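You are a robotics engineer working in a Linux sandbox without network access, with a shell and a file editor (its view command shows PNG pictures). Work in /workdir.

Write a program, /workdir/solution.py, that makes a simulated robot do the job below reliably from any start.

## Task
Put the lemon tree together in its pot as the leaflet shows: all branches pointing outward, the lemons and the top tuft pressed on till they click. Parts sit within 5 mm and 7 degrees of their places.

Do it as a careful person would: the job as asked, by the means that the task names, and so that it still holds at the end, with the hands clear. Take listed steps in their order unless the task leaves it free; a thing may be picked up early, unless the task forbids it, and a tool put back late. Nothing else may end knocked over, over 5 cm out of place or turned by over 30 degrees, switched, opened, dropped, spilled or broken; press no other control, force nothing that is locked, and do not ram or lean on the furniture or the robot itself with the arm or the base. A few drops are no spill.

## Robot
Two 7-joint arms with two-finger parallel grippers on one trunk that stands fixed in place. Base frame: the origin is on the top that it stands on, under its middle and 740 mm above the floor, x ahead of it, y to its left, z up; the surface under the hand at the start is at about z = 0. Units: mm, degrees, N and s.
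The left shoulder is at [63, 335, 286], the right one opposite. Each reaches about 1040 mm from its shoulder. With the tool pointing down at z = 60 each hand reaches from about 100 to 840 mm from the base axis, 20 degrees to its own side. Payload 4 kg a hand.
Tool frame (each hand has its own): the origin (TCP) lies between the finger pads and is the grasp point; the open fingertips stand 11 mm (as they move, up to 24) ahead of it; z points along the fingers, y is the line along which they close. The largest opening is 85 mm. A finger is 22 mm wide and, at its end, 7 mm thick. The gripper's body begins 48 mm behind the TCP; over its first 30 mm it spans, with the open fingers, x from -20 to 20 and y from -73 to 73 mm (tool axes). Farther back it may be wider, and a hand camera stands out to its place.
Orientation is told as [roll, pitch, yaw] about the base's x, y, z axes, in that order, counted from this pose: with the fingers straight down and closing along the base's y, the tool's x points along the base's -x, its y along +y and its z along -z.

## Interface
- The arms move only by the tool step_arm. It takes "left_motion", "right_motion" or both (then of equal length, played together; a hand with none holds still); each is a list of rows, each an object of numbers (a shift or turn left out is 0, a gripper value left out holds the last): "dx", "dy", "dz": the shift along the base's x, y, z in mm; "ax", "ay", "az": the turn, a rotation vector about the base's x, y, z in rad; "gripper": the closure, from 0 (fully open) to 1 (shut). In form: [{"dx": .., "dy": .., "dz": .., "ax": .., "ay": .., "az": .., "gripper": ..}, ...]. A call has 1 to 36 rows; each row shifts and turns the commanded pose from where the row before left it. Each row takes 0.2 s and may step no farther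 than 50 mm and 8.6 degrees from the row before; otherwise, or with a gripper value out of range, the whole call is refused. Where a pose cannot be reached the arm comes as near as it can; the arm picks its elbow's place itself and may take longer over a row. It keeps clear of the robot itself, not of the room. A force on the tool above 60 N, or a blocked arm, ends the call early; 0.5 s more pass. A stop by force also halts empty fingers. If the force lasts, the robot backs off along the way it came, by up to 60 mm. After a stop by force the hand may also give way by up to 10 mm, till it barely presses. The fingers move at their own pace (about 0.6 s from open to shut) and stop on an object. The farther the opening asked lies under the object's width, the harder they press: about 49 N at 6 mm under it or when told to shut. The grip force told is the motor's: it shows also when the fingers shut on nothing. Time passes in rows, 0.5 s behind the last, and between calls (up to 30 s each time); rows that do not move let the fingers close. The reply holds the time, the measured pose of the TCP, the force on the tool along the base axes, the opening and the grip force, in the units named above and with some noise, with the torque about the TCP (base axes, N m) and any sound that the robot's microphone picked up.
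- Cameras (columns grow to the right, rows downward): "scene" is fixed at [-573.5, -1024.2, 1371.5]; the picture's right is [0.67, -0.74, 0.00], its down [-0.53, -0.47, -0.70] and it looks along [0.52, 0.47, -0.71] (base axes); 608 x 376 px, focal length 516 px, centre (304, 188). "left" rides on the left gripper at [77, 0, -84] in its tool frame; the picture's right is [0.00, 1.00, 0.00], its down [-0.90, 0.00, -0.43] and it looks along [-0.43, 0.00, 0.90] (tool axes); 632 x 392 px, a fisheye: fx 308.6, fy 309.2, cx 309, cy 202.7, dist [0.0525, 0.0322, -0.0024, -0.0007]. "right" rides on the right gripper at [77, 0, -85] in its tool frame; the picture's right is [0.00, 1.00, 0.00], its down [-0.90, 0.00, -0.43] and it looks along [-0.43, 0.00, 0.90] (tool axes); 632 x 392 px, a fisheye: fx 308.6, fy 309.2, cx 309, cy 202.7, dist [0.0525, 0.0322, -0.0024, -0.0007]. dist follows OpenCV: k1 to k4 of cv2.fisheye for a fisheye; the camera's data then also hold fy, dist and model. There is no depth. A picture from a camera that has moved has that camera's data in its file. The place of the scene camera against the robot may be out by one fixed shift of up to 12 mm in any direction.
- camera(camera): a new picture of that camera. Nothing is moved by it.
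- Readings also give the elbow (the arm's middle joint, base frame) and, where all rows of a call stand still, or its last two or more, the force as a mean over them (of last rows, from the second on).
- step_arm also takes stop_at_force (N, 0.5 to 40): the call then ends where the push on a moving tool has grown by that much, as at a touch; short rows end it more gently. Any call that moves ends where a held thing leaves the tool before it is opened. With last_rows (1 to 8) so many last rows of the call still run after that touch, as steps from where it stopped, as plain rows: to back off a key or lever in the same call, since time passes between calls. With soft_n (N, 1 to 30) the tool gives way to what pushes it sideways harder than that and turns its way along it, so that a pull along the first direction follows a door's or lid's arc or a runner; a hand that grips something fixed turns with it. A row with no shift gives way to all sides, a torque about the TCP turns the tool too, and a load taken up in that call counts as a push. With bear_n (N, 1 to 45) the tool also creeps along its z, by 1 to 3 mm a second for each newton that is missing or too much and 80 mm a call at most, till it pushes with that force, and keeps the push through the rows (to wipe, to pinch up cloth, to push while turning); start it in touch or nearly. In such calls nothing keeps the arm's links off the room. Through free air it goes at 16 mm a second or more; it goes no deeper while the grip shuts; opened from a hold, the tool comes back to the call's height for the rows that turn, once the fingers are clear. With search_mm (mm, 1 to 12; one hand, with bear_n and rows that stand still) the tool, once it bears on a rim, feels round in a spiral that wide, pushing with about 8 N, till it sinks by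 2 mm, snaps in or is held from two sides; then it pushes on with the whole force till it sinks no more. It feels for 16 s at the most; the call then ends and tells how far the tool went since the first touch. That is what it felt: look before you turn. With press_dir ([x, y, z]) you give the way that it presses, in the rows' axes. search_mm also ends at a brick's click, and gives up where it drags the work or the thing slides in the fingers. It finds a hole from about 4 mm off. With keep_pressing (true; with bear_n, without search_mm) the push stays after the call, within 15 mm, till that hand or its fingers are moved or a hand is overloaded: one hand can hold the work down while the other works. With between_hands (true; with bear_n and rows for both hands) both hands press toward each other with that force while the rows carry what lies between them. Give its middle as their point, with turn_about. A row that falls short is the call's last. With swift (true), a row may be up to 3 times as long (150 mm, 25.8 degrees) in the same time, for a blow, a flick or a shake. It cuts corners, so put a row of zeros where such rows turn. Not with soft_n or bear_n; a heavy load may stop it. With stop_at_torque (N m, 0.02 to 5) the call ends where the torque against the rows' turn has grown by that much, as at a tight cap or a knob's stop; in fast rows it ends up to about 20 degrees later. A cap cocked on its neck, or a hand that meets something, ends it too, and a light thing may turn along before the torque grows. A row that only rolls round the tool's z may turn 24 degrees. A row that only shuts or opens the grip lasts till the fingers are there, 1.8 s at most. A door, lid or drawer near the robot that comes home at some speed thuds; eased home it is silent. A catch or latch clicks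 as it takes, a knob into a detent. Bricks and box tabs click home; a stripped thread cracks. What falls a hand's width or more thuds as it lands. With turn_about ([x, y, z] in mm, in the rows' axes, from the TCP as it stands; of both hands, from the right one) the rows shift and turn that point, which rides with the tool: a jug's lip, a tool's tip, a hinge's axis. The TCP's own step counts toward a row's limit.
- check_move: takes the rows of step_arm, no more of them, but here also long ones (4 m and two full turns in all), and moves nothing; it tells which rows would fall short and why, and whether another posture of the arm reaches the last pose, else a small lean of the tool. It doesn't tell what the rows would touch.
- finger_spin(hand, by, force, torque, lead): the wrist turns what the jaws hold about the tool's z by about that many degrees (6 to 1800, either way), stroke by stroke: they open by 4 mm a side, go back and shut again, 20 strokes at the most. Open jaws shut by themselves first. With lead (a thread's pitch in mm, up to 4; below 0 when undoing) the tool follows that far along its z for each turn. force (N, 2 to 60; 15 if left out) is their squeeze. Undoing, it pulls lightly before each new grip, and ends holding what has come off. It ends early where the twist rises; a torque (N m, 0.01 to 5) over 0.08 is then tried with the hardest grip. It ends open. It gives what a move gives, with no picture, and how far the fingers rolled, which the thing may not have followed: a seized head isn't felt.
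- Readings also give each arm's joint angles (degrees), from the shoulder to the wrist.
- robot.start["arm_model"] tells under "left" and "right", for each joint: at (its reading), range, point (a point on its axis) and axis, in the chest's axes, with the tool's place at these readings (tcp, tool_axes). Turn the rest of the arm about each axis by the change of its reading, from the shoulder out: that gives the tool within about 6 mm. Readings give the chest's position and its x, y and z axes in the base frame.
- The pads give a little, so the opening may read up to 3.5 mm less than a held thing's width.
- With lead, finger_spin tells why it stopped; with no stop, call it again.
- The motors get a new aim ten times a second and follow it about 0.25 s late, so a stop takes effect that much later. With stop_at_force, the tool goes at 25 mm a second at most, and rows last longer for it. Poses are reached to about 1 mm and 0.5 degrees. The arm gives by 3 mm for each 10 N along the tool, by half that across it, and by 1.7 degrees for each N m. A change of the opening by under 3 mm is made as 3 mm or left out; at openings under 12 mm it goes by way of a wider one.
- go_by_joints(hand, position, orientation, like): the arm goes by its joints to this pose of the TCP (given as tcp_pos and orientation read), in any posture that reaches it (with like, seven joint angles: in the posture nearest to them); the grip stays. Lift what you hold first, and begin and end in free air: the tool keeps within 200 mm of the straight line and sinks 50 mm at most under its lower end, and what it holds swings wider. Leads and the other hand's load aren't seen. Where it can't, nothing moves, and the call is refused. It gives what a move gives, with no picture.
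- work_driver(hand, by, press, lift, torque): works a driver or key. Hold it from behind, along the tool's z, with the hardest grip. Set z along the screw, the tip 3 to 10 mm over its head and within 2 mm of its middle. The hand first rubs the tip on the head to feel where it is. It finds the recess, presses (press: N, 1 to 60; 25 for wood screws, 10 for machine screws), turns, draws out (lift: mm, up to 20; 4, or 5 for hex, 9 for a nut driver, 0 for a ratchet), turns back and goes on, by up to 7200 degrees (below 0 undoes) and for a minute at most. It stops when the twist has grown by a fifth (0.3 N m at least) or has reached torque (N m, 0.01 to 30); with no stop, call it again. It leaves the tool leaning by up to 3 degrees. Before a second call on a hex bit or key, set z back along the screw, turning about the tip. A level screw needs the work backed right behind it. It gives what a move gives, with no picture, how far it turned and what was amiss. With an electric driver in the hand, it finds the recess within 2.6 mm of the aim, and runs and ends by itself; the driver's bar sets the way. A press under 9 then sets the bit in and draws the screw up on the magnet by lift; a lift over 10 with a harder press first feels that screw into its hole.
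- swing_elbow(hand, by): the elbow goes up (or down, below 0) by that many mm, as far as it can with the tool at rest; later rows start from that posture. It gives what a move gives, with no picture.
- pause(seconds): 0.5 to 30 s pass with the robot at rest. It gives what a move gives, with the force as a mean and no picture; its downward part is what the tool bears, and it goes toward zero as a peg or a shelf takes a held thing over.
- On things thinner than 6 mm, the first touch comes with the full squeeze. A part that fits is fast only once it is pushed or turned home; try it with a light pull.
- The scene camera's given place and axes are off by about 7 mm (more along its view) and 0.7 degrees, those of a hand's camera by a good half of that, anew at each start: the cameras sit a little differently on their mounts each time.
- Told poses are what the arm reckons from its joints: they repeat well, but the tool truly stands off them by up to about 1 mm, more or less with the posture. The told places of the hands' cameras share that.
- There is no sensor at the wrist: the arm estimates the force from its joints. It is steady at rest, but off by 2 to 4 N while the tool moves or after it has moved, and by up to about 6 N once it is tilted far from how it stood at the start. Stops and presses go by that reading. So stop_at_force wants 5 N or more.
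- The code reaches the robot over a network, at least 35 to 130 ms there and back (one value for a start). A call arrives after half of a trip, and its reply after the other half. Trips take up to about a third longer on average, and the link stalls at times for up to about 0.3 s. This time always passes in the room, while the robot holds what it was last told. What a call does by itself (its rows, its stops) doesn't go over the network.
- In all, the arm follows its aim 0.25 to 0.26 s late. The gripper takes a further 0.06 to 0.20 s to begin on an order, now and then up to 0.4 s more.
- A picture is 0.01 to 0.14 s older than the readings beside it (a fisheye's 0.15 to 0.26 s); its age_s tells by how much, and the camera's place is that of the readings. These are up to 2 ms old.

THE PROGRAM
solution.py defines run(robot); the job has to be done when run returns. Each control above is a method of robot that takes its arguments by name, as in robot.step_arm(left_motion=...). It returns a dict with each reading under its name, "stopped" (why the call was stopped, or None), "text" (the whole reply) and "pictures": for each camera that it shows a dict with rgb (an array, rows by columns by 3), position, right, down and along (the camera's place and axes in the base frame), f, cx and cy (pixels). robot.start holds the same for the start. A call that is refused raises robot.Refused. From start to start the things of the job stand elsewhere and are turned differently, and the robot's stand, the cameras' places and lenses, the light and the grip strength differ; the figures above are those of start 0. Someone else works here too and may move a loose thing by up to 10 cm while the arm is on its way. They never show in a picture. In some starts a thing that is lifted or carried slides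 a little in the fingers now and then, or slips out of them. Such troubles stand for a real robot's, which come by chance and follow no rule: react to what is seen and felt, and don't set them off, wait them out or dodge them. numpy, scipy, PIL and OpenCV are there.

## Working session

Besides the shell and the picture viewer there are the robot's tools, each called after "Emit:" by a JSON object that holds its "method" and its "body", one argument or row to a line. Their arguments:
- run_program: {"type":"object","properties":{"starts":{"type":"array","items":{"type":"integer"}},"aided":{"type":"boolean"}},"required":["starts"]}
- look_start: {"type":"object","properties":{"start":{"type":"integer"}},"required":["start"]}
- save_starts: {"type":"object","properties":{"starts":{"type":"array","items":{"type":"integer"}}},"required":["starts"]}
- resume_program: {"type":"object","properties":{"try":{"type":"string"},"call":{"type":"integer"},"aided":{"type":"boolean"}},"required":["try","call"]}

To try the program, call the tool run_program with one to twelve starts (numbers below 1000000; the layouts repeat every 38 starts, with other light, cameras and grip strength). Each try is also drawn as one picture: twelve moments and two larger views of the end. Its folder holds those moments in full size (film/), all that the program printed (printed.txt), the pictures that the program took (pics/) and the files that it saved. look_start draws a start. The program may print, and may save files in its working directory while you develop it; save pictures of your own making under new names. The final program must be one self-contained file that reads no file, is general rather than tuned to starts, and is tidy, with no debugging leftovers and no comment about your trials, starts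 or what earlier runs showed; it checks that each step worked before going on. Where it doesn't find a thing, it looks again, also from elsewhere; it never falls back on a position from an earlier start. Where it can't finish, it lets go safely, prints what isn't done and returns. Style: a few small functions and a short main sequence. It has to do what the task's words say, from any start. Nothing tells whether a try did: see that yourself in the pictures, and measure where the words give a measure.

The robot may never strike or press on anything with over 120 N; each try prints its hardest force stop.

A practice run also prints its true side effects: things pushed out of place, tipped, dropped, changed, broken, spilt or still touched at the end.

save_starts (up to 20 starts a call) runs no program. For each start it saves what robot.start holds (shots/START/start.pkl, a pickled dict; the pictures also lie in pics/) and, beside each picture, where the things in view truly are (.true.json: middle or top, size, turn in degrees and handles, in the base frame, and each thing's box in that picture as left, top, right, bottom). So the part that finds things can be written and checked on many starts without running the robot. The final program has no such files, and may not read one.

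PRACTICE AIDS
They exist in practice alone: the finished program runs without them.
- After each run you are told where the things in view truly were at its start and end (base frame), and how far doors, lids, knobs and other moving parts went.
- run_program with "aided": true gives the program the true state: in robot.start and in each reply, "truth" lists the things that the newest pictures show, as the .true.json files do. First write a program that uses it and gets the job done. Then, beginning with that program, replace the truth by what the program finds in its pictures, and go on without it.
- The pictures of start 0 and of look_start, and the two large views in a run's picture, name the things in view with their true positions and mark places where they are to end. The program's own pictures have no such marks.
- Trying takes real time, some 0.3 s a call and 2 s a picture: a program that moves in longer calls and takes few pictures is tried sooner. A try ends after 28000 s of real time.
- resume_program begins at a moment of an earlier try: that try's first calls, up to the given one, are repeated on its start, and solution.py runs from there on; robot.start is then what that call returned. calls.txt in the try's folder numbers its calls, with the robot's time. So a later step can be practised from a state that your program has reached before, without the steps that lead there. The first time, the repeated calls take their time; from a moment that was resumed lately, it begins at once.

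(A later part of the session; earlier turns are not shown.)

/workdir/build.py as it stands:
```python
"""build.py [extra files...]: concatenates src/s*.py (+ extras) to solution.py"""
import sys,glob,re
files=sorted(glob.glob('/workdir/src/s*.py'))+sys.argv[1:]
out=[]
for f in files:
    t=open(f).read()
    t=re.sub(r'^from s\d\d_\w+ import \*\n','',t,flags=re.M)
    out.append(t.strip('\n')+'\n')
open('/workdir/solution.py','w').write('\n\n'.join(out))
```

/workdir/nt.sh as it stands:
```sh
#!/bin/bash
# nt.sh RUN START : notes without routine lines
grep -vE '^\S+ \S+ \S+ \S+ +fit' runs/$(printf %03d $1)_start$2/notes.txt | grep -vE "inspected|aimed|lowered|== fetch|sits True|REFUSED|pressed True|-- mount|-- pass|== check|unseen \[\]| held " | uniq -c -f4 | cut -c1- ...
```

View /workdir/v/a.png

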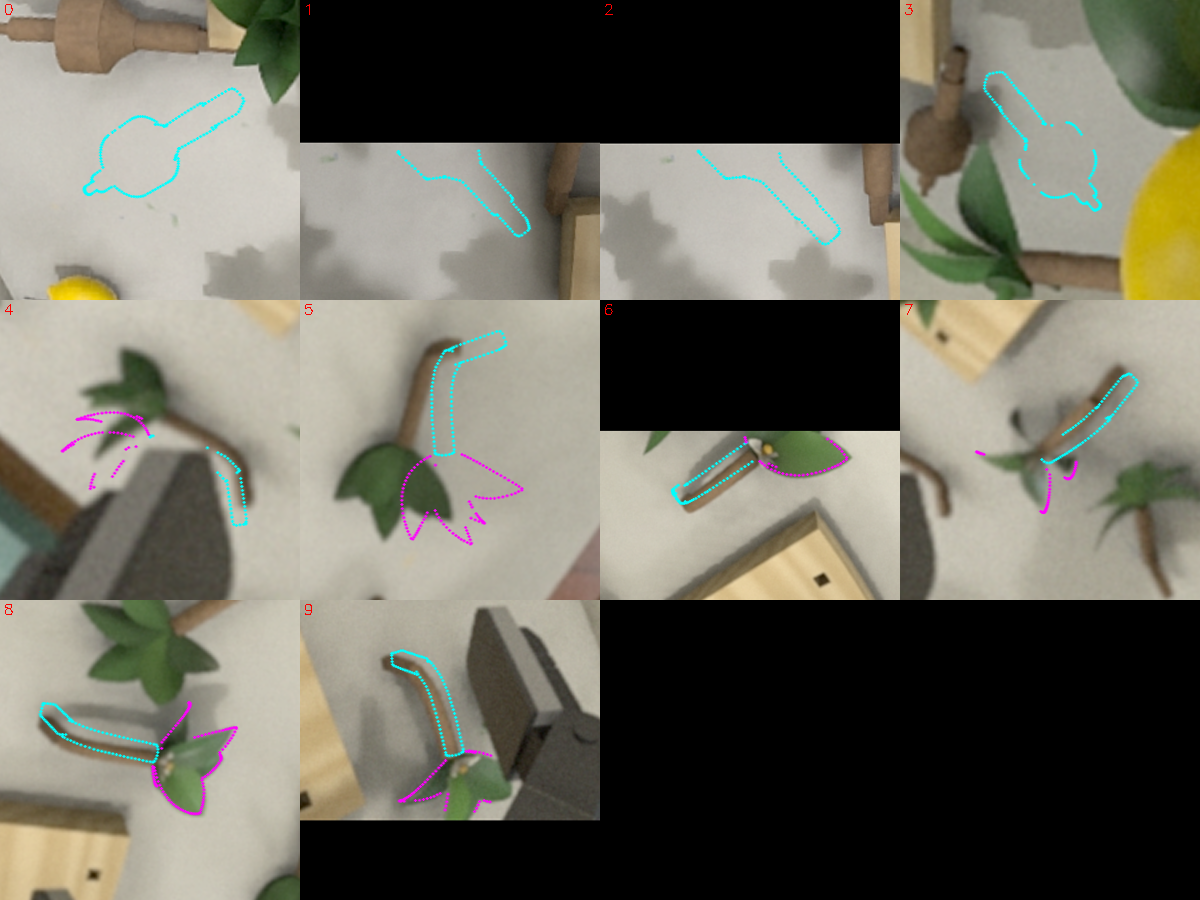

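```bash
cd /workdir && python3 build.py exp/devlog.py exp/dev.py exp/faults.py && python3 -c "import ast;ast.parse(open('solution.py').read())" && rm -rf tmp/src_016 && cp -r src tmp/src_016; df -h /workdir | tail -1; du -sh runs
```

```text
/dev/vda        252G   11G   71G  14% /
9.2G	runs
```

Emit:
{"method": "run_program", "body": {
  "starts": [38,40,49,77,79,81,45,54,90,94],
  "aided": true
}}

```text
start 38: the program ran to its end; ended at 3360 s after 1728 calls; force stops 0; side effects: none; picture: runs/016_start38/film.png
truly, at the start (base frame, mm): painted pot middle [400.0, -152.0, 40.0], turned 21.0 degrees; thick trunk middle [391.0, -509.0, 18.0], turned 107.0 degrees; thin trunk middle [583.0, -241.0, 21.0], turned 125.0 degrees; long branch middle [211.0, -141.0, 20.0], turned 180.0 degrees; blossom sprig middle [129.0, -472.0, 20.0], turned -71.0 degrees; long branch middle [282.0, 294.0, 20.0], turned 177.0 degrees; blossom sprig middle [178.0, -361.0, 25.0], turned 4.0 degrees; long branch middle [420.0, 213.0, 37.0], turned 93.0 degrees; blossom sprig middle [314.0, -543.0, 20.0], turned 94.0 degrees; long branch middle [506.0, 217.0, 37.0], turned 93.0 degrees; blossom sprig middle [632.0, -468.0, 20.0], turned 178.0 degrees; imitation lemon middle [256.0, 52.0, 61.0], turned -87.0 degrees; imitation lemon middle [342.0, 57.0, 61.0], turned -87.0 degrees; imitation lemon middle [428.0, 61.0, 61.0], turned -87.0 degrees; imitation lemon middle [514.0, 65.0, 61.0], turned -87.0 degrees; leaf tuft middle [490.0, -345.0, 72.0], turned -90.0 degrees
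truly, at the end (base frame, mm): painted pot middle [401.0, -152.0, 40.0], turned 21.0 degrees; thick trunk middle [400.0, -152.0, 96.0], turned 21.0 degrees; thin trunk middle [400.0, -151.0, 198.0], turned 21.0 degrees; long branch middle [427.0, -222.0, 159.0], turned -69.0 degrees; blossom sprig middle [346.0, -127.0, 235.0], turned 156.0 degrees; long branch middle [373.0, -81.0, 159.0], turned 111.0 degrees; blossom sprig middle [376.0, -206.0, 235.0], turned -114.0 degrees; long branch middle [471.0, -125.0, 159.0], turned 21.0 degrees; blossom sprig middle [425.0, -97.0, 235.0], turned 66.0 degrees; long branch middle [330.0, -179.0, 159.0], turned -159.0 degrees; blossom sprig middle [455.0, -175.0, 235.0], turned -24.0 degrees; imitation lemon middle [369.0, -69.0, 205.0], turned -85.0 degrees; imitation lemon middle [432.0, -234.0, 205.0], turned 109.0 degrees; imitation lemon middle [483.0, -120.0, 205.0], turned 34.0 degrees; imitation lemon middle [318.0, -183.0, 205.0], turned -68.0 degrees; leaf tuft middle [399.0, -157.0, 292.0], turned 82.0 degrees
[1728 t=3360 r=5107 c=575] The tree is put together.

start 40: the program ran to its end; ended at 2715 s after 1507 calls; force stops 0; side effects: none; picture: runs/016_start40/film.png
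truly, at the start (base frame, mm): painted pot middle [522.0, 92.0, 40.0], turned -64.0 degrees; thick trunk middle [173.0, -12.0, 17.0], turned 151.0 degrees; thin trunk middle [352.0, 70.0, 21.0], turned 91.0 degrees; long branch middle [217.0, 675.0, 20.0], turned 127.0 degrees; blossom sprig middle [320.0, -328.0, 20.0], turned 161.0 degrees; long branch middle [305.0, 186.0, 20.0], turned -147.0 degrees; blossom sprig middle [114.0, -209.0, 20.0], turned 113.0 degrees; long branch middle [403.0, 562.0, 37.0], turned 98.0 degrees; blossom sprig middle [328.0, 24.0, 27.0], turned -176.0 degrees; long branch middle [488.0, 574.0, 37.0], turned 98.0 degrees; blossom sprig middle [576.0, -151.0, 20.0], turned -95.0 degrees; imitation lemon middle [255.0, 386.0, 61.0], turned -82.0 degrees; imitation lemon middle [340.0, 399.0, 61.0], turned -82.0 degrees; imitation lemon middle [425.0, 411.0, 61.0], turned -82.0 degrees; imitation lemon middle [510.0, 423.0, 61.0], turned -82.0 degrees; leaf tuft middle [464.0, -47.0, 72.0], turned -88.0 degrees
truly, at the end (base frame, mm): painted pot middle [519.0, 88.0, 40.0], turned -70.0 degrees; thick trunk middle [519.0, 88.0, 96.0], turned 20.0 degrees; thin trunk middle [519.0, 88.0, 198.0], turned 111.0 degrees; long branch middle [448.0, 61.0, 159.0], turned -160.0 degrees; blossom sprig middle [543.0, 142.0, 235.0], turned 66.0 degrees; long branch middle [493.0, 159.0, 159.0], turned 110.0 degrees; blossom sprig middle [495.0, 34.0, 235.0], turned -114.0 degrees; long branch middle [590.0, 114.0, 159.0], turned 20.0 degrees; blossom sprig middle [574.0, 63.0, 235.0], turned -24.0 degrees; long branch middle [545.0, 17.0, 159.0], turned -70.0 degrees; blossom sprig middle [465.0, 112.0, 235.0], turned 156.0 degrees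; imitation lemon middle [436.0, 57.0, 205.0], turned -61.0 degrees; imitation lemon middle [550.0, 5.0, 205.0], turned -5.0 degrees; imitation lemon middle [602.0, 118.0, 205.0], turned 100.0 degrees; imitation lemon middle [488.0, 170.0, 205.0], turned 41.0 degrees; leaf tuft middle [524.0, 90.0, 292.0], turned -158.0 degrees
[1507 t=2715 r=4326 c=529] The tree is put together.

start 49: the program ran to its end; ended at 4618 s after 2566 calls; force stops 0; side effects: none; picture: runs/016_start49/film.png
truly, at the start (base frame, mm): painted pot middle [571.0, -285.0, 40.0], turned -167.0 degrees; thick trunk middle [336.0, -444.0, 48.0], turned -39.0 degrees; thin trunk middle [179.0, -379.0, 21.0], turned 176.0 degrees; long branch middle [192.0, 175.0, 20.0], turned 58.0 degrees; blossom sprig middle [63.0, -537.0, 20.0], turned 14.0 degrees; long branch middle [251.0, -216.0, 20.0], turned 153.0 degrees; blossom sprig middle [415.0, -190.0, 20.0], turned 70.0 degrees; long branch middle [422.0, 112.0, 37.0], turned 86.0 degrees; blossom sprig middle [413.0, -541.0, 37.0], turned 75.0 degrees; long branch middle [508.0, 106.0, 37.0], turned 86.0 degrees; blossom sprig middle [649.0, -613.0, 20.0], turned 152.0 degrees; imitation lemon middle [239.0, -27.0, 61.0], turned -94.0 degrees; imitation lemon middle [325.0, -34.0, 61.0], turned -94.0 degrees; imitation lemon middle [410.0, -40.0, 61.0], turned -94.0 degrees; imitation lemon middle [496.0, -46.0, 61.0], turned -94.0 degrees; leaf tuft middle [529.0, -420.0, 72.0], turned -91.0 degrees
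truly, at the end (base frame, mm): painted pot middle [571.0, -285.0, 40.0], turned -167.0 degrees; thick trunk middle [571.0, -285.0, 96.0], turned -77.0 degrees; thin trunk middle [751.0, -84.0, 23.0], turned 99.0 degrees; long branch middle [588.0, -359.0, 159.0], turned -77.0 degrees; blossom sprig middle [63.0, -537.0, 20.0], turned 14.0 degrees; long branch middle [553.0, -212.0, 159.0], turned 103.0 degrees; blossom sprig middle [415.0, -190.0, 20.0], turned 70.0 degrees; long branch middle [497.0, -303.0, 159.0], turned -167.0 degrees; blossom sprig middle [413.0, -541.0, 37.0], turned 75.0 degrees; long branch middle [644.0, -268.0, 159.0], turned 13.0 degrees; blossom sprig middle [649.0, -613.0, 20.0], turned 152.0 degrees; imitation lemon middle [485.0, -305.0, 205.0], turned -97.0 degrees; imitation lemon middle [591.0, -371.0, 205.0], turned 105.0 degrees; imitation lemon middle [656.0, -264.0, 205.0], turned -112.0 degrees; imitation lemon middle [551.0, -199.0, 205.0], turned 179.0 degrees; leaf tuft middle [529.0, -420.0, 72.0], turned -91.0 degrees
[2566 t=4618 r=6019 c=707] Not done: 1 thin trunk not on, 1 tuft not on, 4 sprig not on.

start 77: the program ran to its end; ended at 2260 s after 1251 calls; force stops 0; side effects: none; picture: runs/016_start77/film.png
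truly, at the start (base frame, mm): painted pot middle [309.0, -52.0, 40.0], turned 22.0 degrees; thick trunk middle [252.0, -566.0, 17.0], turned -115.0 degrees; thin trunk middle [193.0, -96.0, 21.0], turned -108.0 degrees; long branch middle [127.0, 186.0, 20.0], turned -124.0 degrees; blossom sprig middle [259.0, -404.0, 20.0], turned -86.0 degrees; long branch middle [337.0, 243.0, 37.0], turned 90.0 degrees; blossom sprig middle [177.0, -268.0, 20.0], turned -26.0 degrees; long branch middle [423.0, 243.0, 37.0], turned 90.0 degrees; blossom sprig middle [520.0, -429.0, 45.0], turned -95.0 degrees; long branch middle [509.0, 243.0, 37.0], turned 90.0 degrees; blossom sprig middle [437.0, -608.0, 20.0], turned -9.0 degrees; imitation lemon middle [251.0, 90.0, 61.0], turned -90.0 degrees; imitation lemon middle [337.0, 90.0, 61.0], turned -90.0 degrees; imitation lemon middle [423.0, 90.0, 61.0], turned -90.0 degrees; imitation lemon middle [509.0, 90.0, 61.0], turned -90.0 degrees; leaf tuft middle [599.0, -291.0, 72.0], turned -95.0 degrees
truly, at the end (base frame, mm): painted pot middle [309.0, -52.0, 40.0], turned 22.0 degrees; thick trunk middle [309.0, -52.0, 96.0], turned 112.0 degrees; thin trunk middle [309.0, -52.0, 198.0], turned 22.0 degrees; long branch middle [337.0, -122.0, 159.0], turned -68.0 degrees; blossom sprig middle [364.0, -75.0, 235.0], turned -23.0 degrees; long branch middle [379.0, -23.0, 159.0], turned 22.0 degrees; blossom sprig middle [254.0, -28.0, 235.0], turned 157.0 degrees; long branch middle [280.0, 18.0, 159.0], turned 112.0 degrees; blossom sprig middle [286.0, -107.0, 235.0], turned -113.0 degrees; long branch middle [239.0, -80.0, 159.0], turned -158.0 degrees; blossom sprig middle [332.0, 3.0, 235.0], turned 67.0 degrees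; imitation lemon middle [391.0, -19.0, 205.0], turned -22.0 degrees; imitation lemon middle [342.0, -134.0, 205.0], turned 1.0 degrees; imitation lemon middle [227.0, -85.0, 205.0], turned -133.0 degrees; imitation lemon middle [276.0, 30.0, 205.0], turned 116.0 degrees; leaf tuft middle [313.0, -55.0, 292.0], turned 143.0 degrees
[1251 t=2260 r=3387 c=326] The tree is put together.

start 79: the program ran to its end; ended at 2746 s after 1444 calls; force stops 0; side effects: none; picture: runs/016_start79/film.png
truly, at the start (base frame, mm): painted pot middle [417.0, 8.0, 40.0], turned 49.0 degrees; thick trunk middle [686.0, -343.0, 17.0], turned -126.0 degrees; thin trunk middle [238.0, -155.0, 21.0], turned -42.0 degrees; long branch middle [224.0, 332.0, 20.0], turned 75.0 degrees; blossom sprig middle [234.0, -218.0, 27.0], turned -138.0 degrees; long branch middle [225.0, 15.0, 20.0], turned -148.0 degrees; blossom sprig middle [178.0, -284.0, 20.0], turned -104.0 degrees; long branch middle [418.0, 354.0, 37.0], turned 96.0 degrees; blossom sprig middle [432.0, -408.0, 36.0], turned 89.0 degrees; long branch middle [504.0, 362.0, 37.0], turned 96.0 degrees; blossom sprig middle [559.0, -144.0, 20.0], turned 87.0 degrees; imitation lemon middle [262.0, 185.0, 61.0], turned -84.0 degrees; imitation lemon middle [347.0, 193.0, 61.0], turned -84.0 degrees; imitation lemon middle [433.0, 202.0, 61.0], turned -84.0 degrees; imitation lemon middle [518.0, 210.0, 61.0], turned -84.0 degrees; leaf tuft middle [544.0, -253.0, 72.0], turned -80.0 degrees
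truly, at the end (base frame, mm): painted pot middle [417.0, 8.0, 40.0], turned 49.0 degrees; thick trunk middle [417.0, 8.0, 96.0], turned 49.0 degrees; thin trunk middle [417.0, 8.0, 198.0], turned -41.0 degrees; long branch middle [474.0, -42.0, 159.0], turned -41.0 degrees; blossom sprig middle [421.0, -52.0, 235.0], turned -86.0 degrees; long branch middle [360.0, 58.0, 159.0], turned 139.0 degrees; blossom sprig middle [477.0, 12.0, 235.0], turned 4.0 degrees; long branch middle [367.0, -49.0, 159.0], turned -131.0 degrees; blossom sprig middle [413.0, 67.0, 235.0], turned 94.0 degrees; long branch middle [467.0, 65.0, 159.0], turned 49.0 degrees; blossom sprig middle [358.0, 4.0, 235.0], turned -176.0 degrees; imitation lemon middle [483.0, -50.0, 205.0], turned 78.0 degrees; imitation lemon middle [351.0, 66.0, 205.0], turned -130.0 degrees; imitation lemon middle [359.0, -59.0, 205.0], turned -98.0 degrees; imitation lemon middle [475.0, 74.0, 205.0], turned 69.0 degrees; leaf tuft middle [422.0, 9.0, 292.0], turned -162.0 degrees
[1444 t=2746 r=4361 c=553] The tree is put together.

start 81: the program ran to its end; ended at 2598 s after 1349 calls; force stops 0; side effects: none; picture: runs/016_start81/film.png
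truly, at the start (base frame, mm): painted pot middle [357.0, -106.0, 40.0], turned -176.0 degrees; thick trunk middle [640.0, -290.0, 17.0], turned 159.0 degrees; thin trunk middle [518.0, -104.0, 21.0], turned 31.0 degrees; long branch middle [157.0, -86.0, 20.0], turned -52.0 degrees; blossom sprig middle [163.0, -440.0, 20.0], turned -3.0 degrees; long branch middle [314.0, 338.0, 20.0], turned 127.0 degrees; blossom sprig middle [188.0, -274.0, 20.0], turned -118.0 degrees; long branch middle [66.0, 196.0, 20.0], turned -55.0 degrees; blossom sprig middle [418.0, -536.0, 20.0], turned 159.0 degrees; long branch middle [515.0, 216.0, 37.0], turned 87.0 degrees; blossom sprig middle [654.0, -464.0, 20.0], turned 19.0 degrees; imitation lemon middle [250.0, 78.0, 61.0], turned -93.0 degrees; imitation lemon middle [336.0, 73.0, 61.0], turned -93.0 degrees; imitation lemon middle [421.0, 69.0, 61.0], turned -93.0 degrees; imitation lemon middle [507.0, 64.0, 61.0], turned -93.0 degrees; leaf tuft middle [562.0, -281.0, 72.0], turned -90.0 degrees
truly, at the end (base frame, mm): painted pot middle [355.0, -106.0, 40.0], turned -180.0 degrees; thick trunk middle [355.0, -107.0, 96.0], turned 90.0 degrees; thin trunk middle [355.0, -107.0, 198.0], turned 0.0 degrees; long branch middle [355.0, -31.0, 159.0], turned 90.0 degrees; blossom sprig middle [313.0, -65.0, 235.0], turned 135.0 degrees; long branch middle [355.0, -182.0, 159.0], turned -90.0 degrees; blossom sprig middle [397.0, -65.0, 235.0], turned 45.0 degrees; long branch middle [431.0, -107.0, 159.0], turned 0.0 degrees; blossom sprig middle [313.0, -149.0, 235.0], turned -135.0 degrees; long branch middle [279.0, -107.0, 159.0], turned -180.0 degrees; blossom sprig middle [397.0, -149.0, 235.0], turned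 -45.0 degrees; imitation lemon middle [267.0, -107.0, 205.0], turned -24.0 degrees; imitation lemon middle [355.0, -18.0, 205.0], turned 80.0 degrees; imitation lemon middle [355.0, -195.0, 205.0], turned 42.0 degrees; imitation lemon middle [443.0, -106.0, 205.0], turned 11.0 degrees; leaf tuft middle [358.0, -111.0, 292.0], turned 120.0 degrees
[1349 t=2598 r=4099 c=459] The tree is put together.

start 45: the program ran to its end; ended at 2534 s after 1382 calls; force stops 0; side effects: none; picture: runs/016_start45/film.png
truly, at the start (base frame, mm): painted pot middle [353.0, 224.0, 40.0], turned 106.0 degrees; thick trunk middle [519.0, -7.0, 17.0], turned -142.0 degrees; thin trunk middle [560.0, 157.0, 21.0], turned 159.0 degrees; long branch middle [176.0, 225.0, 20.0], turned -17.0 degrees; blossom sprig middle [349.0, 48.0, 20.0], turned 25.0 degrees; long branch middle [295.0, 571.0, 37.0], turned 101.0 degrees; blossom sprig middle [419.0, -229.0, 45.0], turned -92.0 degrees; long branch middle [379.0, 587.0, 37.0], turned 101.0 degrees; blossom sprig middle [287.0, -190.0, 20.0], turned -69.0 degrees; long branch middle [464.0, 603.0, 37.0], turned 101.0 degrees; blossom sprig middle [518.0, -203.0, 37.0], turned 81.0 degrees; imitation lemon middle [238.0, 406.0, 61.0], turned -79.0 degrees; imitation lemon middle [323.0, 421.0, 61.0], turned -79.0 degrees; imitation lemon middle [407.0, 437.0, 61.0], turned -79.0 degrees; imitation lemon middle [492.0, 453.0, 61.0], turned -79.0 degrees; leaf tuft middle [577.0, -90.0, 72.0], turned -92.0 degrees
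truly, at the end (base frame, mm): painted pot middle [353.0, 224.0, 40.0], turned 106.0 degrees; thick trunk middle [353.0, 225.0, 96.0], turned -165.0 degrees; thin trunk middle [353.0, 225.0, 198.0], turned 15.0 degrees; long branch middle [280.0, 205.0, 159.0], turned -165.0 degrees; blossom sprig middle [382.0, 277.0, 235.0], turned 60.0 degrees; long branch middle [373.0, 152.0, 159.0], turned -75.0 degrees; blossom sprig middle [405.0, 195.0, 235.0], turned -30.0 degrees; long branch middle [333.0, 297.0, 159.0], turned 105.0 degrees; blossom sprig middle [301.0, 254.0, 235.0], turned 150.0 degrees; long branch middle [426.0, 244.0, 159.0], turned 15.0 degrees; blossom sprig middle [324.0, 173.0, 235.0], turned -120.0 degrees; imitation lemon middle [268.0, 201.0, 205.0], turned 17.0 degrees; imitation lemon middle [330.0, 310.0, 205.0], turned -176.0 degrees; imitation lemon middle [438.0, 248.0, 205.0], turned 28.0 degrees; imitation lemon middle [376.0, 139.0, 205.0], turned -49.0 degrees; leaf tuft middle [348.0, 226.0, 292.0], turned -14.0 degrees
[1382 t=2534 r=4006 c=462] The tree is put together.

start 54: the program ran to its end; ended at 2347 s after 1244 calls; force stops 0; side effects: none; picture: runs/016_start54/film.png
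truly, at the start (base frame, mm): painted pot middle [329.0, -35.0, 40.0], turned -99.0 degrees; thick trunk middle [207.0, 40.0, 17.0], turned 70.0 degrees; thin trunk middle [460.0, -96.0, 21.0], turned 5.0 degrees; long branch middle [12.0, 161.0, 20.0], turned -25.0 degrees; blossom sprig middle [316.0, -374.0, 37.0], turned 84.0 degrees; long branch middle [290.0, 293.0, 37.0], turned 92.0 degrees; blossom sprig middle [388.0, -477.0, 20.0], turned 175.0 degrees; long branch middle [376.0, 296.0, 37.0], turned 92.0 degrees; blossom sprig middle [457.0, -182.0, 20.0], turned -174.0 degrees; long branch middle [462.0, 299.0, 37.0], turned 92.0 degrees; blossom sprig middle [151.0, -474.0, 20.0], turned -172.0 degrees; imitation lemon middle [209.0, 138.0, 61.0], turned -88.0 degrees; imitation lemon middle [295.0, 141.0, 61.0], turned -88.0 degrees; imitation lemon middle [381.0, 144.0, 61.0], turned -88.0 degrees; imitation lemon middle [467.0, 147.0, 61.0], turned -88.0 degrees; leaf tuft middle [440.0, -295.0, 72.0], turned -90.0 degrees
truly, at the end (base frame, mm): painted pot middle [329.0, -36.0, 40.0], turned -99.0 degrees; thick trunk middle [329.0, -36.0, 96.0], turned -99.0 degrees; thin trunk middle [329.0, -35.0, 198.0], turned -99.0 degrees; long branch middle [404.0, -48.0, 159.0], turned -9.0 degrees; blossom sprig middle [295.0, 13.0, 235.0], turned 126.0 degrees; long branch middle [254.0, -23.0, 159.0], turned 171.0 degrees; blossom sprig middle [364.0, -84.0, 235.0], turned -54.0 degrees; long branch middle [341.0, 39.0, 159.0], turned 81.0 degrees; blossom sprig middle [281.0, -71.0, 235.0], turned -144.0 degrees; long branch middle [317.0, -110.0, 159.0], turned -99.0 degrees; blossom sprig middle [377.0, 0.0, 235.0], turned 36.0 degrees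; imitation lemon middle [314.0, -123.0, 205.0], turned -152.0 degrees; imitation lemon middle [242.0, -21.0, 205.0], turned -149.0 degrees; imitation lemon middle [416.0, -50.0, 205.0], turned 162.0 degrees; imitation lemon middle [343.0, 51.0, 205.0], turned -41.0 degrees; leaf tuft middle [333.0, -31.0, 292.0], turned -130.0 degrees
[1244 t=2347 r=3884 c=471] The tree is put together.

start 90: the program ran to its end; ended at 1986 s after 1103 calls; force stops 0; side effects: none; picture: runs/016_start90/film.png
truly, at the start (base frame, mm): painted pot middle [462.0, -53.0, 40.0], turned -158.0 degrees; thick trunk middle [204.0, -207.0, 17.0], turned 71.0 degrees; thin trunk middle [175.0, -382.0, 21.0], turned 154.0 degrees; long branch middle [253.0, -57.0, 20.0], turned -104.0 degrees; blossom sprig middle [406.0, -503.0, 20.0], turned -31.0 degrees; long branch middle [265.0, 266.0, 37.0], turned 103.0 degrees; blossom sprig middle [381.0, -314.0, 36.0], turned -57.0 degrees; long branch middle [348.0, 285.0, 37.0], turned 103.0 degrees; blossom sprig middle [707.0, -294.0, 20.0], turned 132.0 degrees; long branch middle [432.0, 305.0, 37.0], turned 103.0 degrees; blossom sprig middle [594.0, -176.0, 20.0], turned 88.0 degrees; imitation lemon middle [216.0, 98.0, 61.0], turned -77.0 degrees; imitation lemon middle [300.0, 117.0, 61.0], turned -77.0 degrees; imitation lemon middle [383.0, 137.0, 61.0], turned -77.0 degrees; imitation lemon middle [467.0, 156.0, 61.0], turned -77.0 degrees; leaf tuft middle [490.0, -345.0, 72.0], turned -90.0 degrees
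truly, at the end (base frame, mm): painted pot middle [462.0, -53.0, 40.0], turned -158.0 degrees; thick trunk middle [463.0, -54.0, 96.0], turned 22.0 degrees; thin trunk middle [463.0, -54.0, 198.0], turned 22.0 degrees; long branch middle [533.0, -25.0, 159.0], turned 22.0 degrees; blossom sprig middle [486.0, 1.0, 235.0], turned 67.0 degrees; long branch middle [434.0, 16.0, 159.0], turned 112.0 degrees; blossom sprig middle [440.0, -109.0, 235.0], turned -113.0 degrees; long branch middle [393.0, -82.0, 159.0], turned -158.0 degrees; blossom sprig middle [408.0, -31.0, 235.0], turned 157.0 degrees; long branch middle [491.0, -124.0, 159.0], turned -68.0 degrees; blossom sprig middle [518.0, -77.0, 235.0], turned -23.0 degrees; imitation lemon middle [381.0, -87.0, 205.0], turned 98.0 degrees; imitation lemon middle [496.0, -135.0, 205.0], turned -121.0 degrees; imitation lemon middle [544.0, -20.0, 205.0], turned 61.0 degrees; imitation lemon middle [429.0, 28.0, 205.0], turned -79.0 degrees; leaf tuft middle [458.0, -53.0, 292.0], turned -8.0 degrees
[1103 t=1986 r=3169 c=335] The tree is put together.

start 94: the program ran to its end; ended at 2354 s after 1328 calls; force stops 0; side effects: none; picture: runs/016_start94/film.png
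truly, at the start (base frame, mm): painted pot middle [339.0, 254.0, 40.0], turned -67.0 degrees; thick trunk middle [359.0, -250.0, 17.0], turned -156.0 degrees; thin trunk middle [228.0, 30.0, 20.0], turned 89.0 degrees; long branch middle [181.0, 596.0, 37.0], turned 87.0 degrees; blossom sprig middle [152.0, -133.0, 20.0], turned 106.0 degrees; long branch middle [267.0, 591.0, 37.0], turned 87.0 degrees; blossom sprig middle [112.0, 185.0, 20.0], turned 17.0 degrees; long branch middle [353.0, 586.0, 37.0], turned 87.0 degrees; blossom sprig middle [469.0, -141.0, 20.0], turned -11.0 degrees; long branch middle [439.0, 581.0, 37.0], turned 87.0 degrees; blossom sprig middle [598.0, 201.0, 20.0], turned -179.0 degrees; imitation lemon middle [172.0, 444.0, 61.0], turned -93.0 degrees; imitation lemon middle [258.0, 439.0, 61.0], turned -93.0 degrees; imitation lemon middle [344.0, 434.0, 61.0], turned -93.0 degrees; imitation lemon middle [430.0, 429.0, 61.0], turned -93.0 degrees; leaf tuft middle [578.0, 69.0, 72.0], turned -97.0 degrees
truly, at the end (base frame, mm): painted pot middle [339.0, 254.0, 40.0], turned -67.0 degrees; thick trunk middle [339.0, 254.0, 96.0], turned -157.0 degrees; thin trunk middle [339.0, 254.0, 198.0], turned -157.0 degrees; long branch middle [309.0, 324.0, 159.0], turned 113.0 degrees; blossom sprig middle [394.0, 233.0, 235.0], turned -22.0 degrees; long branch middle [369.0, 185.0, 159.0], turned -67.0 degrees; blossom sprig middle [361.0, 310.0, 235.0], turned 68.0 degrees; long branch middle [408.0, 284.0, 159.0], turned 23.0 degrees; blossom sprig middle [284.0, 276.0, 235.0], turned 158.0 degrees; long branch middle [269.0, 225.0, 159.0], turned -157.0 degrees; blossom sprig middle [317.0, 199.0, 235.0], turned -112.0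 degrees; imitation lemon middle [258.0, 220.0, 205.0], turned -128.0 degrees; imitation lemon middle [304.0, 335.0, 205.0], turned 175.0 degrees; imitation lemon middle [420.0, 289.0, 205.0], turned 110.0 degrees; imitation lemon middle [374.0, 173.0, 205.0], turned -32.0 degrees; leaf tuft middle [334.0, 255.0, 292.0], turned -6.0 degrees
[1328 t=2354 r=3783 c=412] The tree is put together.
```

```bash
cd /workdir; ./nt.sh 16 49 200 | tail -60
```

```text
      1 [909 t=1677 r=2820 c=306]  tree at [ 568. -285.   -0.]
      1 [909 t=1677 r=2821 c=308]  unseen ['thin trunk']
      1 [909 t=1677 r=2821 c=308] -- search table
      1 [978 t=1814 r=2951 c=322]  unseen ['thin trunk']
      1 [978 t=1814 r=2951 c=322] -- search table
      1 [1039 t=1918 r=3057 c=335]  unseen ['thin trunk']
      1 [1039 t=1918 r=3057 c=335] -- search table
      1 [1104 t=2032 r=3185 c=348]  unseen ['thin trunk']
      1 [1104 t=2032 r=3185 c=348] -- search table
      1 [1165 t=2137 r=3318 c=363]  unseen ['thin trunk']
      1 [1165 t=2137 r=3318 c=363] -- search table
      1 [1225 t=2227 r=3446 c=388]  tree at [ 570. -286.    0.]
      1 [1225 t=2227 r=3448 c=390]  unseen ['thin trunk']
      1 [1225 t=2227 r=3448 c=390] -- search table
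      1 [1292 t=2359 r=3583 c=403]  unseen ['thin trunk']
      1 [1292 t=2359 r=3583 c=403] -- search table
      1 [1361 t=2478 r=3729 c=430]  tree at [ 568. -285.    0.]
      1 [1361 t=2478 r=3730 c=431]  unseen ['thin trunk']
      1 [1361 t=2478 r=3730 c=431] -- search table
      1 [1423 t=2596 r=3872 c=445]  unseen ['thin trunk']
      1 [1423 t=2596 r=3872 c=445] -- search table
      1 [1487 t=2711 r=4009 c=459]  unseen ['thin trunk']
      1 [1487 t=2711 r=4009 c=459] -- search table
      1 [1554 t=2834 r=4145 c=473]  unseen ['thin trunk']
      1 [1554 t=2834 r=4145 c=473] -- search table
      1 [1619 t=2946 r=4277 c=486]  unseen ['thin trunk']
      1 [1619 t=2946 r=4277 c=486] -- search table
      1 [1682 t=3048 r=4399 c=500]  unseen ['thin trunk']
      1 [1682 t=3048 r=4399 c=500] -- search table
      1 [1745 t=3156 r=4519 c=513]  unseen ['thin trunk']
      1 [1745 t=3156 r=4519 c=513] -- search table
      1 [1810 t=3277 r=4644 c=526]  unseen ['thin trunk']
      1 [1810 t=3277 r=4644 c=526] -- search table
      1 [1874 t=3390 r=4763 c=539]  unseen ['thin trunk']
      1 [1874 t=3390 r=4763 c=539] -- search table
      1 [1932 t=3480 r=4879 c=563]  tree at [ 570. -287.    0.]
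      1 [1932 t=3480 r=4880 c=564]  unseen ['thin trunk']
      1 [1932 t=3480 r=4880 c=564] -- search table
      1 [1999 t=3616 r=5016 c=578]  unseen ['thin trunk']
      1 [1999 t=3616 r=5016 c=578] -- search table
      1 [2059 t=3704 r=5112 c=590]  unseen ['thin trunk']
      1 [2059 t=3704 r=5112 c=590] -- search table
      1 [2124 t=3818 r=5244 c=615]  tree at [ 569. -284.    0.]
      1 [2124 t=3818 r=5245 c=616]  unseen ['thin trunk']
      1 [2124 t=3818 r=5245 c=616] -- search table
      1 [2184 t=3932 r=5353 c=628]  unseen ['thin trunk']
      1 [2184 t=3932 r=5353 c=628] -- search table
      1 [2248 t=4056 r=5472 c=641]  unseen ['thin trunk']
      1 [2248 t=4056 r=5472 c=641] -- search table
      1 [2311 t=4164 r=5583 c=654]  unseen ['thin trunk']
      1 [2311 t=4164 r=5583 c=654] -- search table
      1 [2375 t=4280 r=5698 c=667]  unseen ['thin trunk']
      1 [2375 t=4280 r=5698 c=667] -- search table
      1 [2435 t=4381 r=5797 c=680]  unseen ['thin trunk']
      1 [2435 t=4381 r=5797 c=680] -- search table
      1 [2500 t=4499 r=5910 c=694]  unseen ['thin trunk']
      1 [2500 t=4499 r=5910 c=694] -- search table
      1 [2564 t=4608 r=6013 c=707]  unseen ['thin trunk']
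      1 [2564 t=4608 r=6013 c=707] Stopping, as a thin trunk could not be put on.
      1 [2566 t=4618 r=6019 c=707] Not done: 1 thin trunk not on, 1 tuft not on, 4 sprig not on.
```

View /workdir/runs/016_start49/film.png

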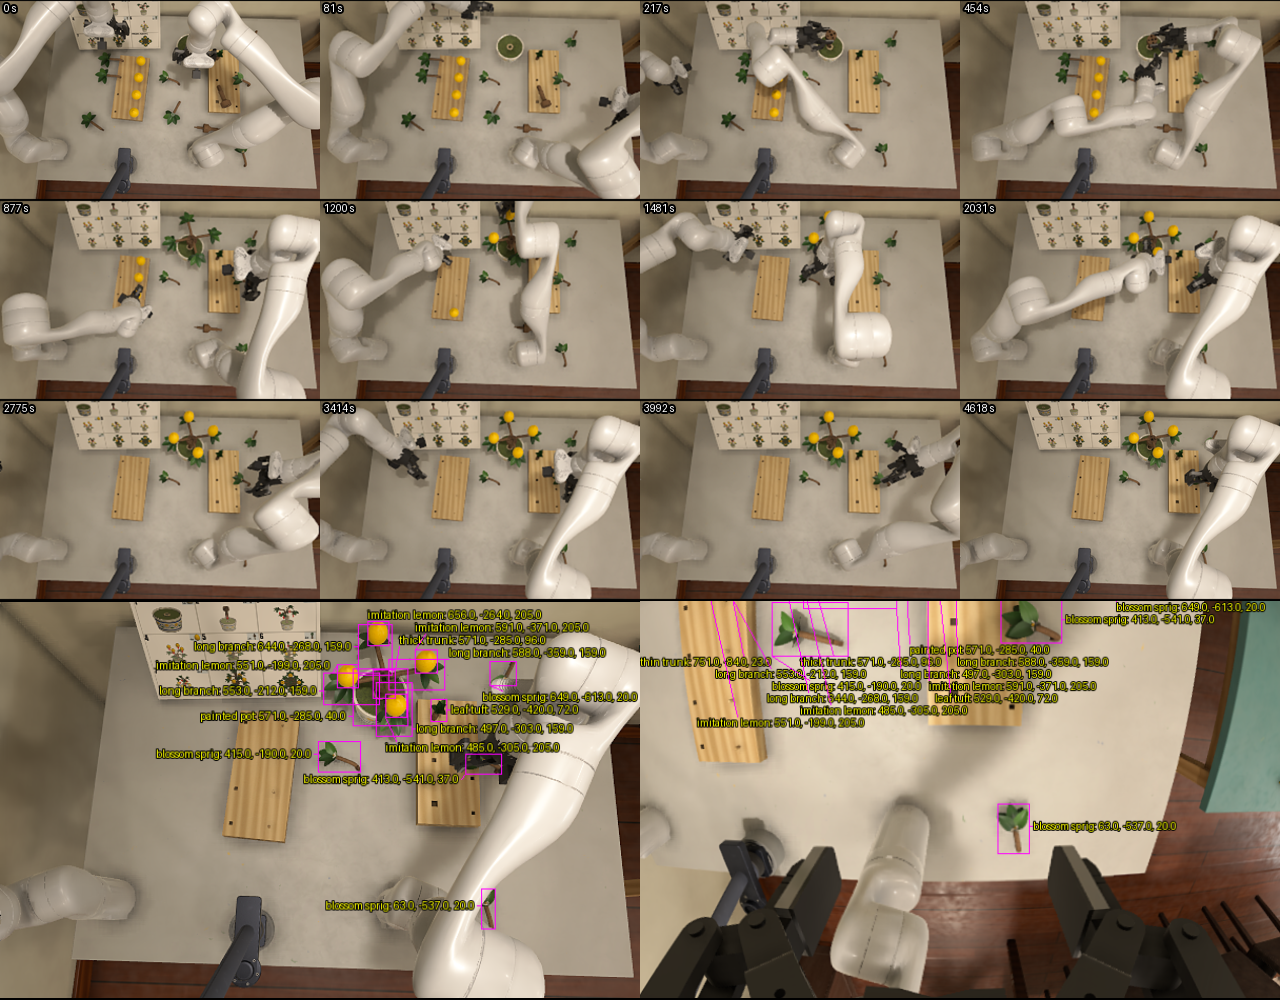

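```bash
cd /workdir && for s in 38 40 77 79 81 45 54 90 94; do echo "#### $s"; ./nt.sh 16 $s 150 | sed -E 's/^ +//; s/ r=[0-9]+ c=[0-9]+//' | grep -v "known; unseen" ; done
```

```text
#### 38
1 [77 t=112] !! POT (60, 50, 30) [ 400. -152.    0.]
1 [103 t=193] Trying again, as the pot is not where it was.
1 [103 t=193] -- search near pot [ 460. -102.   48.]
1 [118 t=228]  tree at [ 401. -152.   -0.]
1 [240 t=456] Trying again, as the branch has slid in the fingers.
5 [249 t=475] Trying again, as the hands have no room on the branch.
1 [282 t=545] -- put down left
1 [290 t=567] -- search table
1 [535 t=1006] !! DROP lemon [509.  26. 243.]
1 [538 t=1010] Trying again, as the lemon slipped out.
1 [538 t=1010] -- search near lemon [512.  28. 236.]
1 [558 t=1047] -- search table
1 [785 t=1405] -- drag lemon [ 474. -195.   25.]
1 [796 t=1441] -- search near lemon [ 474. -195.   25.]
1 [912 t=1681] Trying again, as the thin trunk slipped out.
1 [912 t=1681] -- search near thin trunk [416. 321. 221.]
1 [995 t=1857]   SEARCH ['the right tool went since the first touch: [2.5, 0.2, -0.6]']
1 [1006 t=1876] Trying again, as the thin trunk did not go in.
1 [1201 t=2259] !! DROP sprig [ 351. -131.  298.]
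1 [1206 t=2264] Trying again, as the sprig slipped out.
1 [1206 t=2264] -- search near sprig [ 327. -119.  297.]
1 [1228 t=2314] -- search table
1 [1427 t=2723] Trying again, as no clear way for the right arm.
1 [1509 t=2898]   SEARCH ['the left tool went since the first touch: [2.0, 0.6, -0.2]']
1 [1518 t=2909] Trying again, as the sprig did not go in.
1 [1518 t=2909] -- search near pot [ 400. -152.   48.]
1 [1536 t=2956]  tree at [ 401. -151.   -0.]
1 [1540 t=2988] Trying again, as the sprig slipped out.
1 [1540 t=2988] -- search near sprig [373. 295. 425.]
1 [1561 t=3026] -- search table
1 [1728 t=3360] The tree is put together.
#### 40
1 [107 t=198] !! DROP thick trunk [553.  16. 358.]
1 [110 t=202] Trying again, as the thick trunk slipped out.
1 [110 t=202] -- search near thick trunk [561.  20. 327.]
1 [184 t=359] shut in [('sprig', array([322.,  33.,  20.]))]
1 [221 t=466] -- put down right
1 [309 t=642] !! DROP branch [482.  78. 238.]
1 [314 t=647] Trying again, as the branch slipped out.
1 [314 t=647] -- search near branch [451.  61. 225.]
1 [332 t=680] -- search table
1 [480 t=937]   SEARCH ['the left tool went since the first touch: [-0.5, -2.2, -1.6]']
1 [921 t=1656] !! DROP tuft [508.   4. 367.]
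1 [924 t=1661] Trying again, as the tuft slipped out.
1 [924 t=1661] -- search near tuft [510.  16. 377.]
3 [989 t=1802] Trying again, as the fingers did not get round the tuft.
1 [1056 t=1908] Trying again, as the hands have no room on the tuft.
1 [1074 t=1951] Trying again, as the fingers did not get round the tuft.
1 [1088 t=1973] Trying again, as the hands have no room on the tuft.
1 [1088 t=1973] -- put down left
1 [1096 t=1994] -- search table
1 [1507 t=2715] The tree is put together.
#### 77
1 [101 t=190] !! DROP thick trunk [312. -59. 215.]
1 [106 t=195] Trying again, as the thick trunk slipped out.
1 [106 t=195] -- search near thick trunk [309. -52. 186.]
1 [125 t=237] -- search table
1 [253 t=489] !! DROP branch [315. -86. 291.]
1 [256 t=493] Trying again, as the branch slipped out.
1 [256 t=493] -- search near branch [ 332. -117.  284.]
1 [281 t=554] shut in [('thin trunk', array([192., -96.,  22.]))]
1 [306 t=607] -- put down left
1 [963 t=1738] !! DROP sprig [ 487. -218.  212.]
1 [966 t=1743] Trying again, as the sprig slipped out.
1 [966 t=1743] -- search near sprig [ 499. -236.  205.]
1 [1251 t=2260] The tree is put together.
#### 79
1 [326 t=588] !! DROP branch [456. -29. 239.]
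1 [331 t=593] Trying again, as the branch slipped out.
1 [331 t=593] -- search near branch [470. -42. 228.]
1 [665 t=1148] !! DROP lemon [506.  -2. 259.]
1 [668 t=1152] Trying again, as the lemon slipped out.
1 [668 t=1152] -- search near lemon [509.  -3. 253.]
1 [685 t=1184] -- drag lemon [477.  62.  23.]
1 [698 t=1246] -- search near lemon [477.  62.  23.]
1 [957 t=1745] Trying again, as the sprig is not where it was.
1 [957 t=1745] -- search near sprig [ 429. -407.   44.]
1 [1255 t=2374] !! DROP sprig [475.  14. 298.]
1 [1260 t=2379] Trying again, as the sprig slipped out.
1 [1260 t=2379] -- search near sprig [497.  15. 295.]
1 [1279 t=2416]  tree at [417.   8.  -0.]
1 [1279 t=2416] -- search table
1 [1444 t=2746] The tree is put together.
#### 81
1 [79 t=110] !! POT (6, -5, 20) [ 357. -106.   -0.]
1 [119 t=232]   SEARCH ['the right tool went since the first touch: [0.1, -2.7, 0.1]']
1 [131 t=259] Trying again, as the thick trunk did not go in.
1 [161 t=331]   SEARCH ['the right tool went since the first touch: [0.9, -1.5, -0.2]']
1 [171 t=344] Trying again, as the thick trunk did not go in.
1 [171 t=344] -- search near pot [ 357. -107.   49.]
1 [186 t=378]  tree at [ 356. -106.    0.]
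1 [225 t=450]  sits False [ 1.4 -3.7 -0.5] 1.1d truth d=[ 1.7 -0.1 -2. ] tilt 0/1
1 [480 t=911] Trying again, as the lemon has shifted.
1 [817 t=1530] Trying again, as the tuft is not where it was.
1 [817 t=1530] -- search near tuft [ 563. -287.   75.]
1 [864 t=1626] !! DROP tuft [345. -96. 334.]
1 [869 t=1631] Trying again, as the tuft slipped out.
1 [869 t=1631] -- search near tuft [ 353. -108.  351.]
1 [886 t=1666] -- search table
1 [939 t=1748] -- drag tuft [  65. -209.   11.]
1 [950 t=1788] -- search near tuft [  65. -209.   11.]
1 [1349 t=2598] The tree is put together.
#### 45
1 [268 t=473] !! DROP branch [519. 489. 259.]
1 [271 t=478] Trying again, as the branch slipped out.
1 [271 t=478] -- search near branch [527. 505. 249.]
1 [689 t=1170] Trying again, as the thin trunk slipped out.
1 [689 t=1170] -- search near thin trunk [607.  70. 312.]
1 [736 t=1268] !! DROP thin trunk [354. 229. 276.]
1 [741 t=1273] Trying again, as the thin trunk slipped out.
1 [741 t=1273] -- search near thin trunk [352. 223. 261.]
1 [768 t=1326] Trying again, as the thin trunk is not where it was.
1 [768 t=1326] -- search near thin trunk [341. 263. 205.]
1 [782 t=1352] -- search table
1 [1110 t=1967] !! DROP sprig [255. 274. 318.]
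1 [1113 t=1970] Trying again, as the sprig slipped out.
1 [1113 t=1970] -- search near sprig [239. 279. 311.]
1 [1222 t=2194] -- drag sprig [173. 313.  20.]
1 [1224 t=2216] Trying again, as no clear way for the right arm.
1 [1224 t=2216] -- drag sprig [173. 313.  20.]
1 [1233 t=2254] -- search near sprig [173. 313.  20.]
1 [1382 t=2534] The tree is put together.
#### 54
1 [400 t=742] !! DROP lemon [415. -50. 264.]
1 [405 t=748] Trying again, as the lemon slipped out.
1 [405 t=748] -- search near lemon [414. -49. 259.]
1 [423 t=781]  tree at [331. -35.  -0.]
1 [423 t=781] -- search table
1 [913 t=1659] !! DROP sprig [ 465. -181.  102.]
1 [916 t=1663] Trying again, as the sprig slipped out.
1 [916 t=1663] -- search near sprig [ 453. -183.   88.]
2 [1089 t=2043] Trying again, as no clear way for the left arm.
1 [1244 t=2347] The tree is put together.
#### 90
1 [193 t=364] !! POT (-30, 28, 15) [462. -54.   0.]
1 [223 t=418] Trying again, as the pot is not where it was.
1 [223 t=418] -- search near pot [432. -26.  48.]
1 [240 t=452]  tree at [464. -53.  -0.]
1 [731 t=1314] !! DROP tuft [ 496. -356.  118.]
1 [734 t=1319] Trying again, as the tuft slipped out.
1 [734 t=1319] -- search near tuft [ 489. -350.  131.]
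1 [763 t=1379] Trying again, as the tuft is not where it was.
1 [763 t=1379] -- search near tuft [ 391. -208.   14.]
1 [1103 t=1986] The tree is put together.
#### 94
1 [96 t=169] !! DROP thick trunk [ 339. -204.   86.]
1 [99 t=174] Trying again, as the thick trunk slipped out.
1 [99 t=174] -- search near thick trunk [ 354. -234.   75.]
1 [359 t=617] Trying again, as the branch slipped out.
1 [359 t=617] -- search near branch [250. 735. 285.]
1 [605 t=1014] !! DROP lemon [305. 332. 265.]
1 [610 t=1019] Trying again, as the lemon slipped out.
1 [610 t=1019] -- search near lemon [307. 333. 259.]
1 [787 t=1324] !! DROP thin trunk [244.  29.  84.]
1 [790 t=1329] Trying again, as the thin trunk slipped out.
1 [790 t=1329] -- search near thin trunk [230.  30.  77.]
1 [1068 t=1860] Trying again, as the sprig slipped out.
1 [1068 t=1860] -- search near sprig [ 143. -131.  196.]
1 [1177 t=2068] -- drag sprig [ 91. -63.  18.]
1 [1191 t=2106] -- search near sprig [ 91. -63.  18.]
1 [1328 t=2354] The tree is put together.
```

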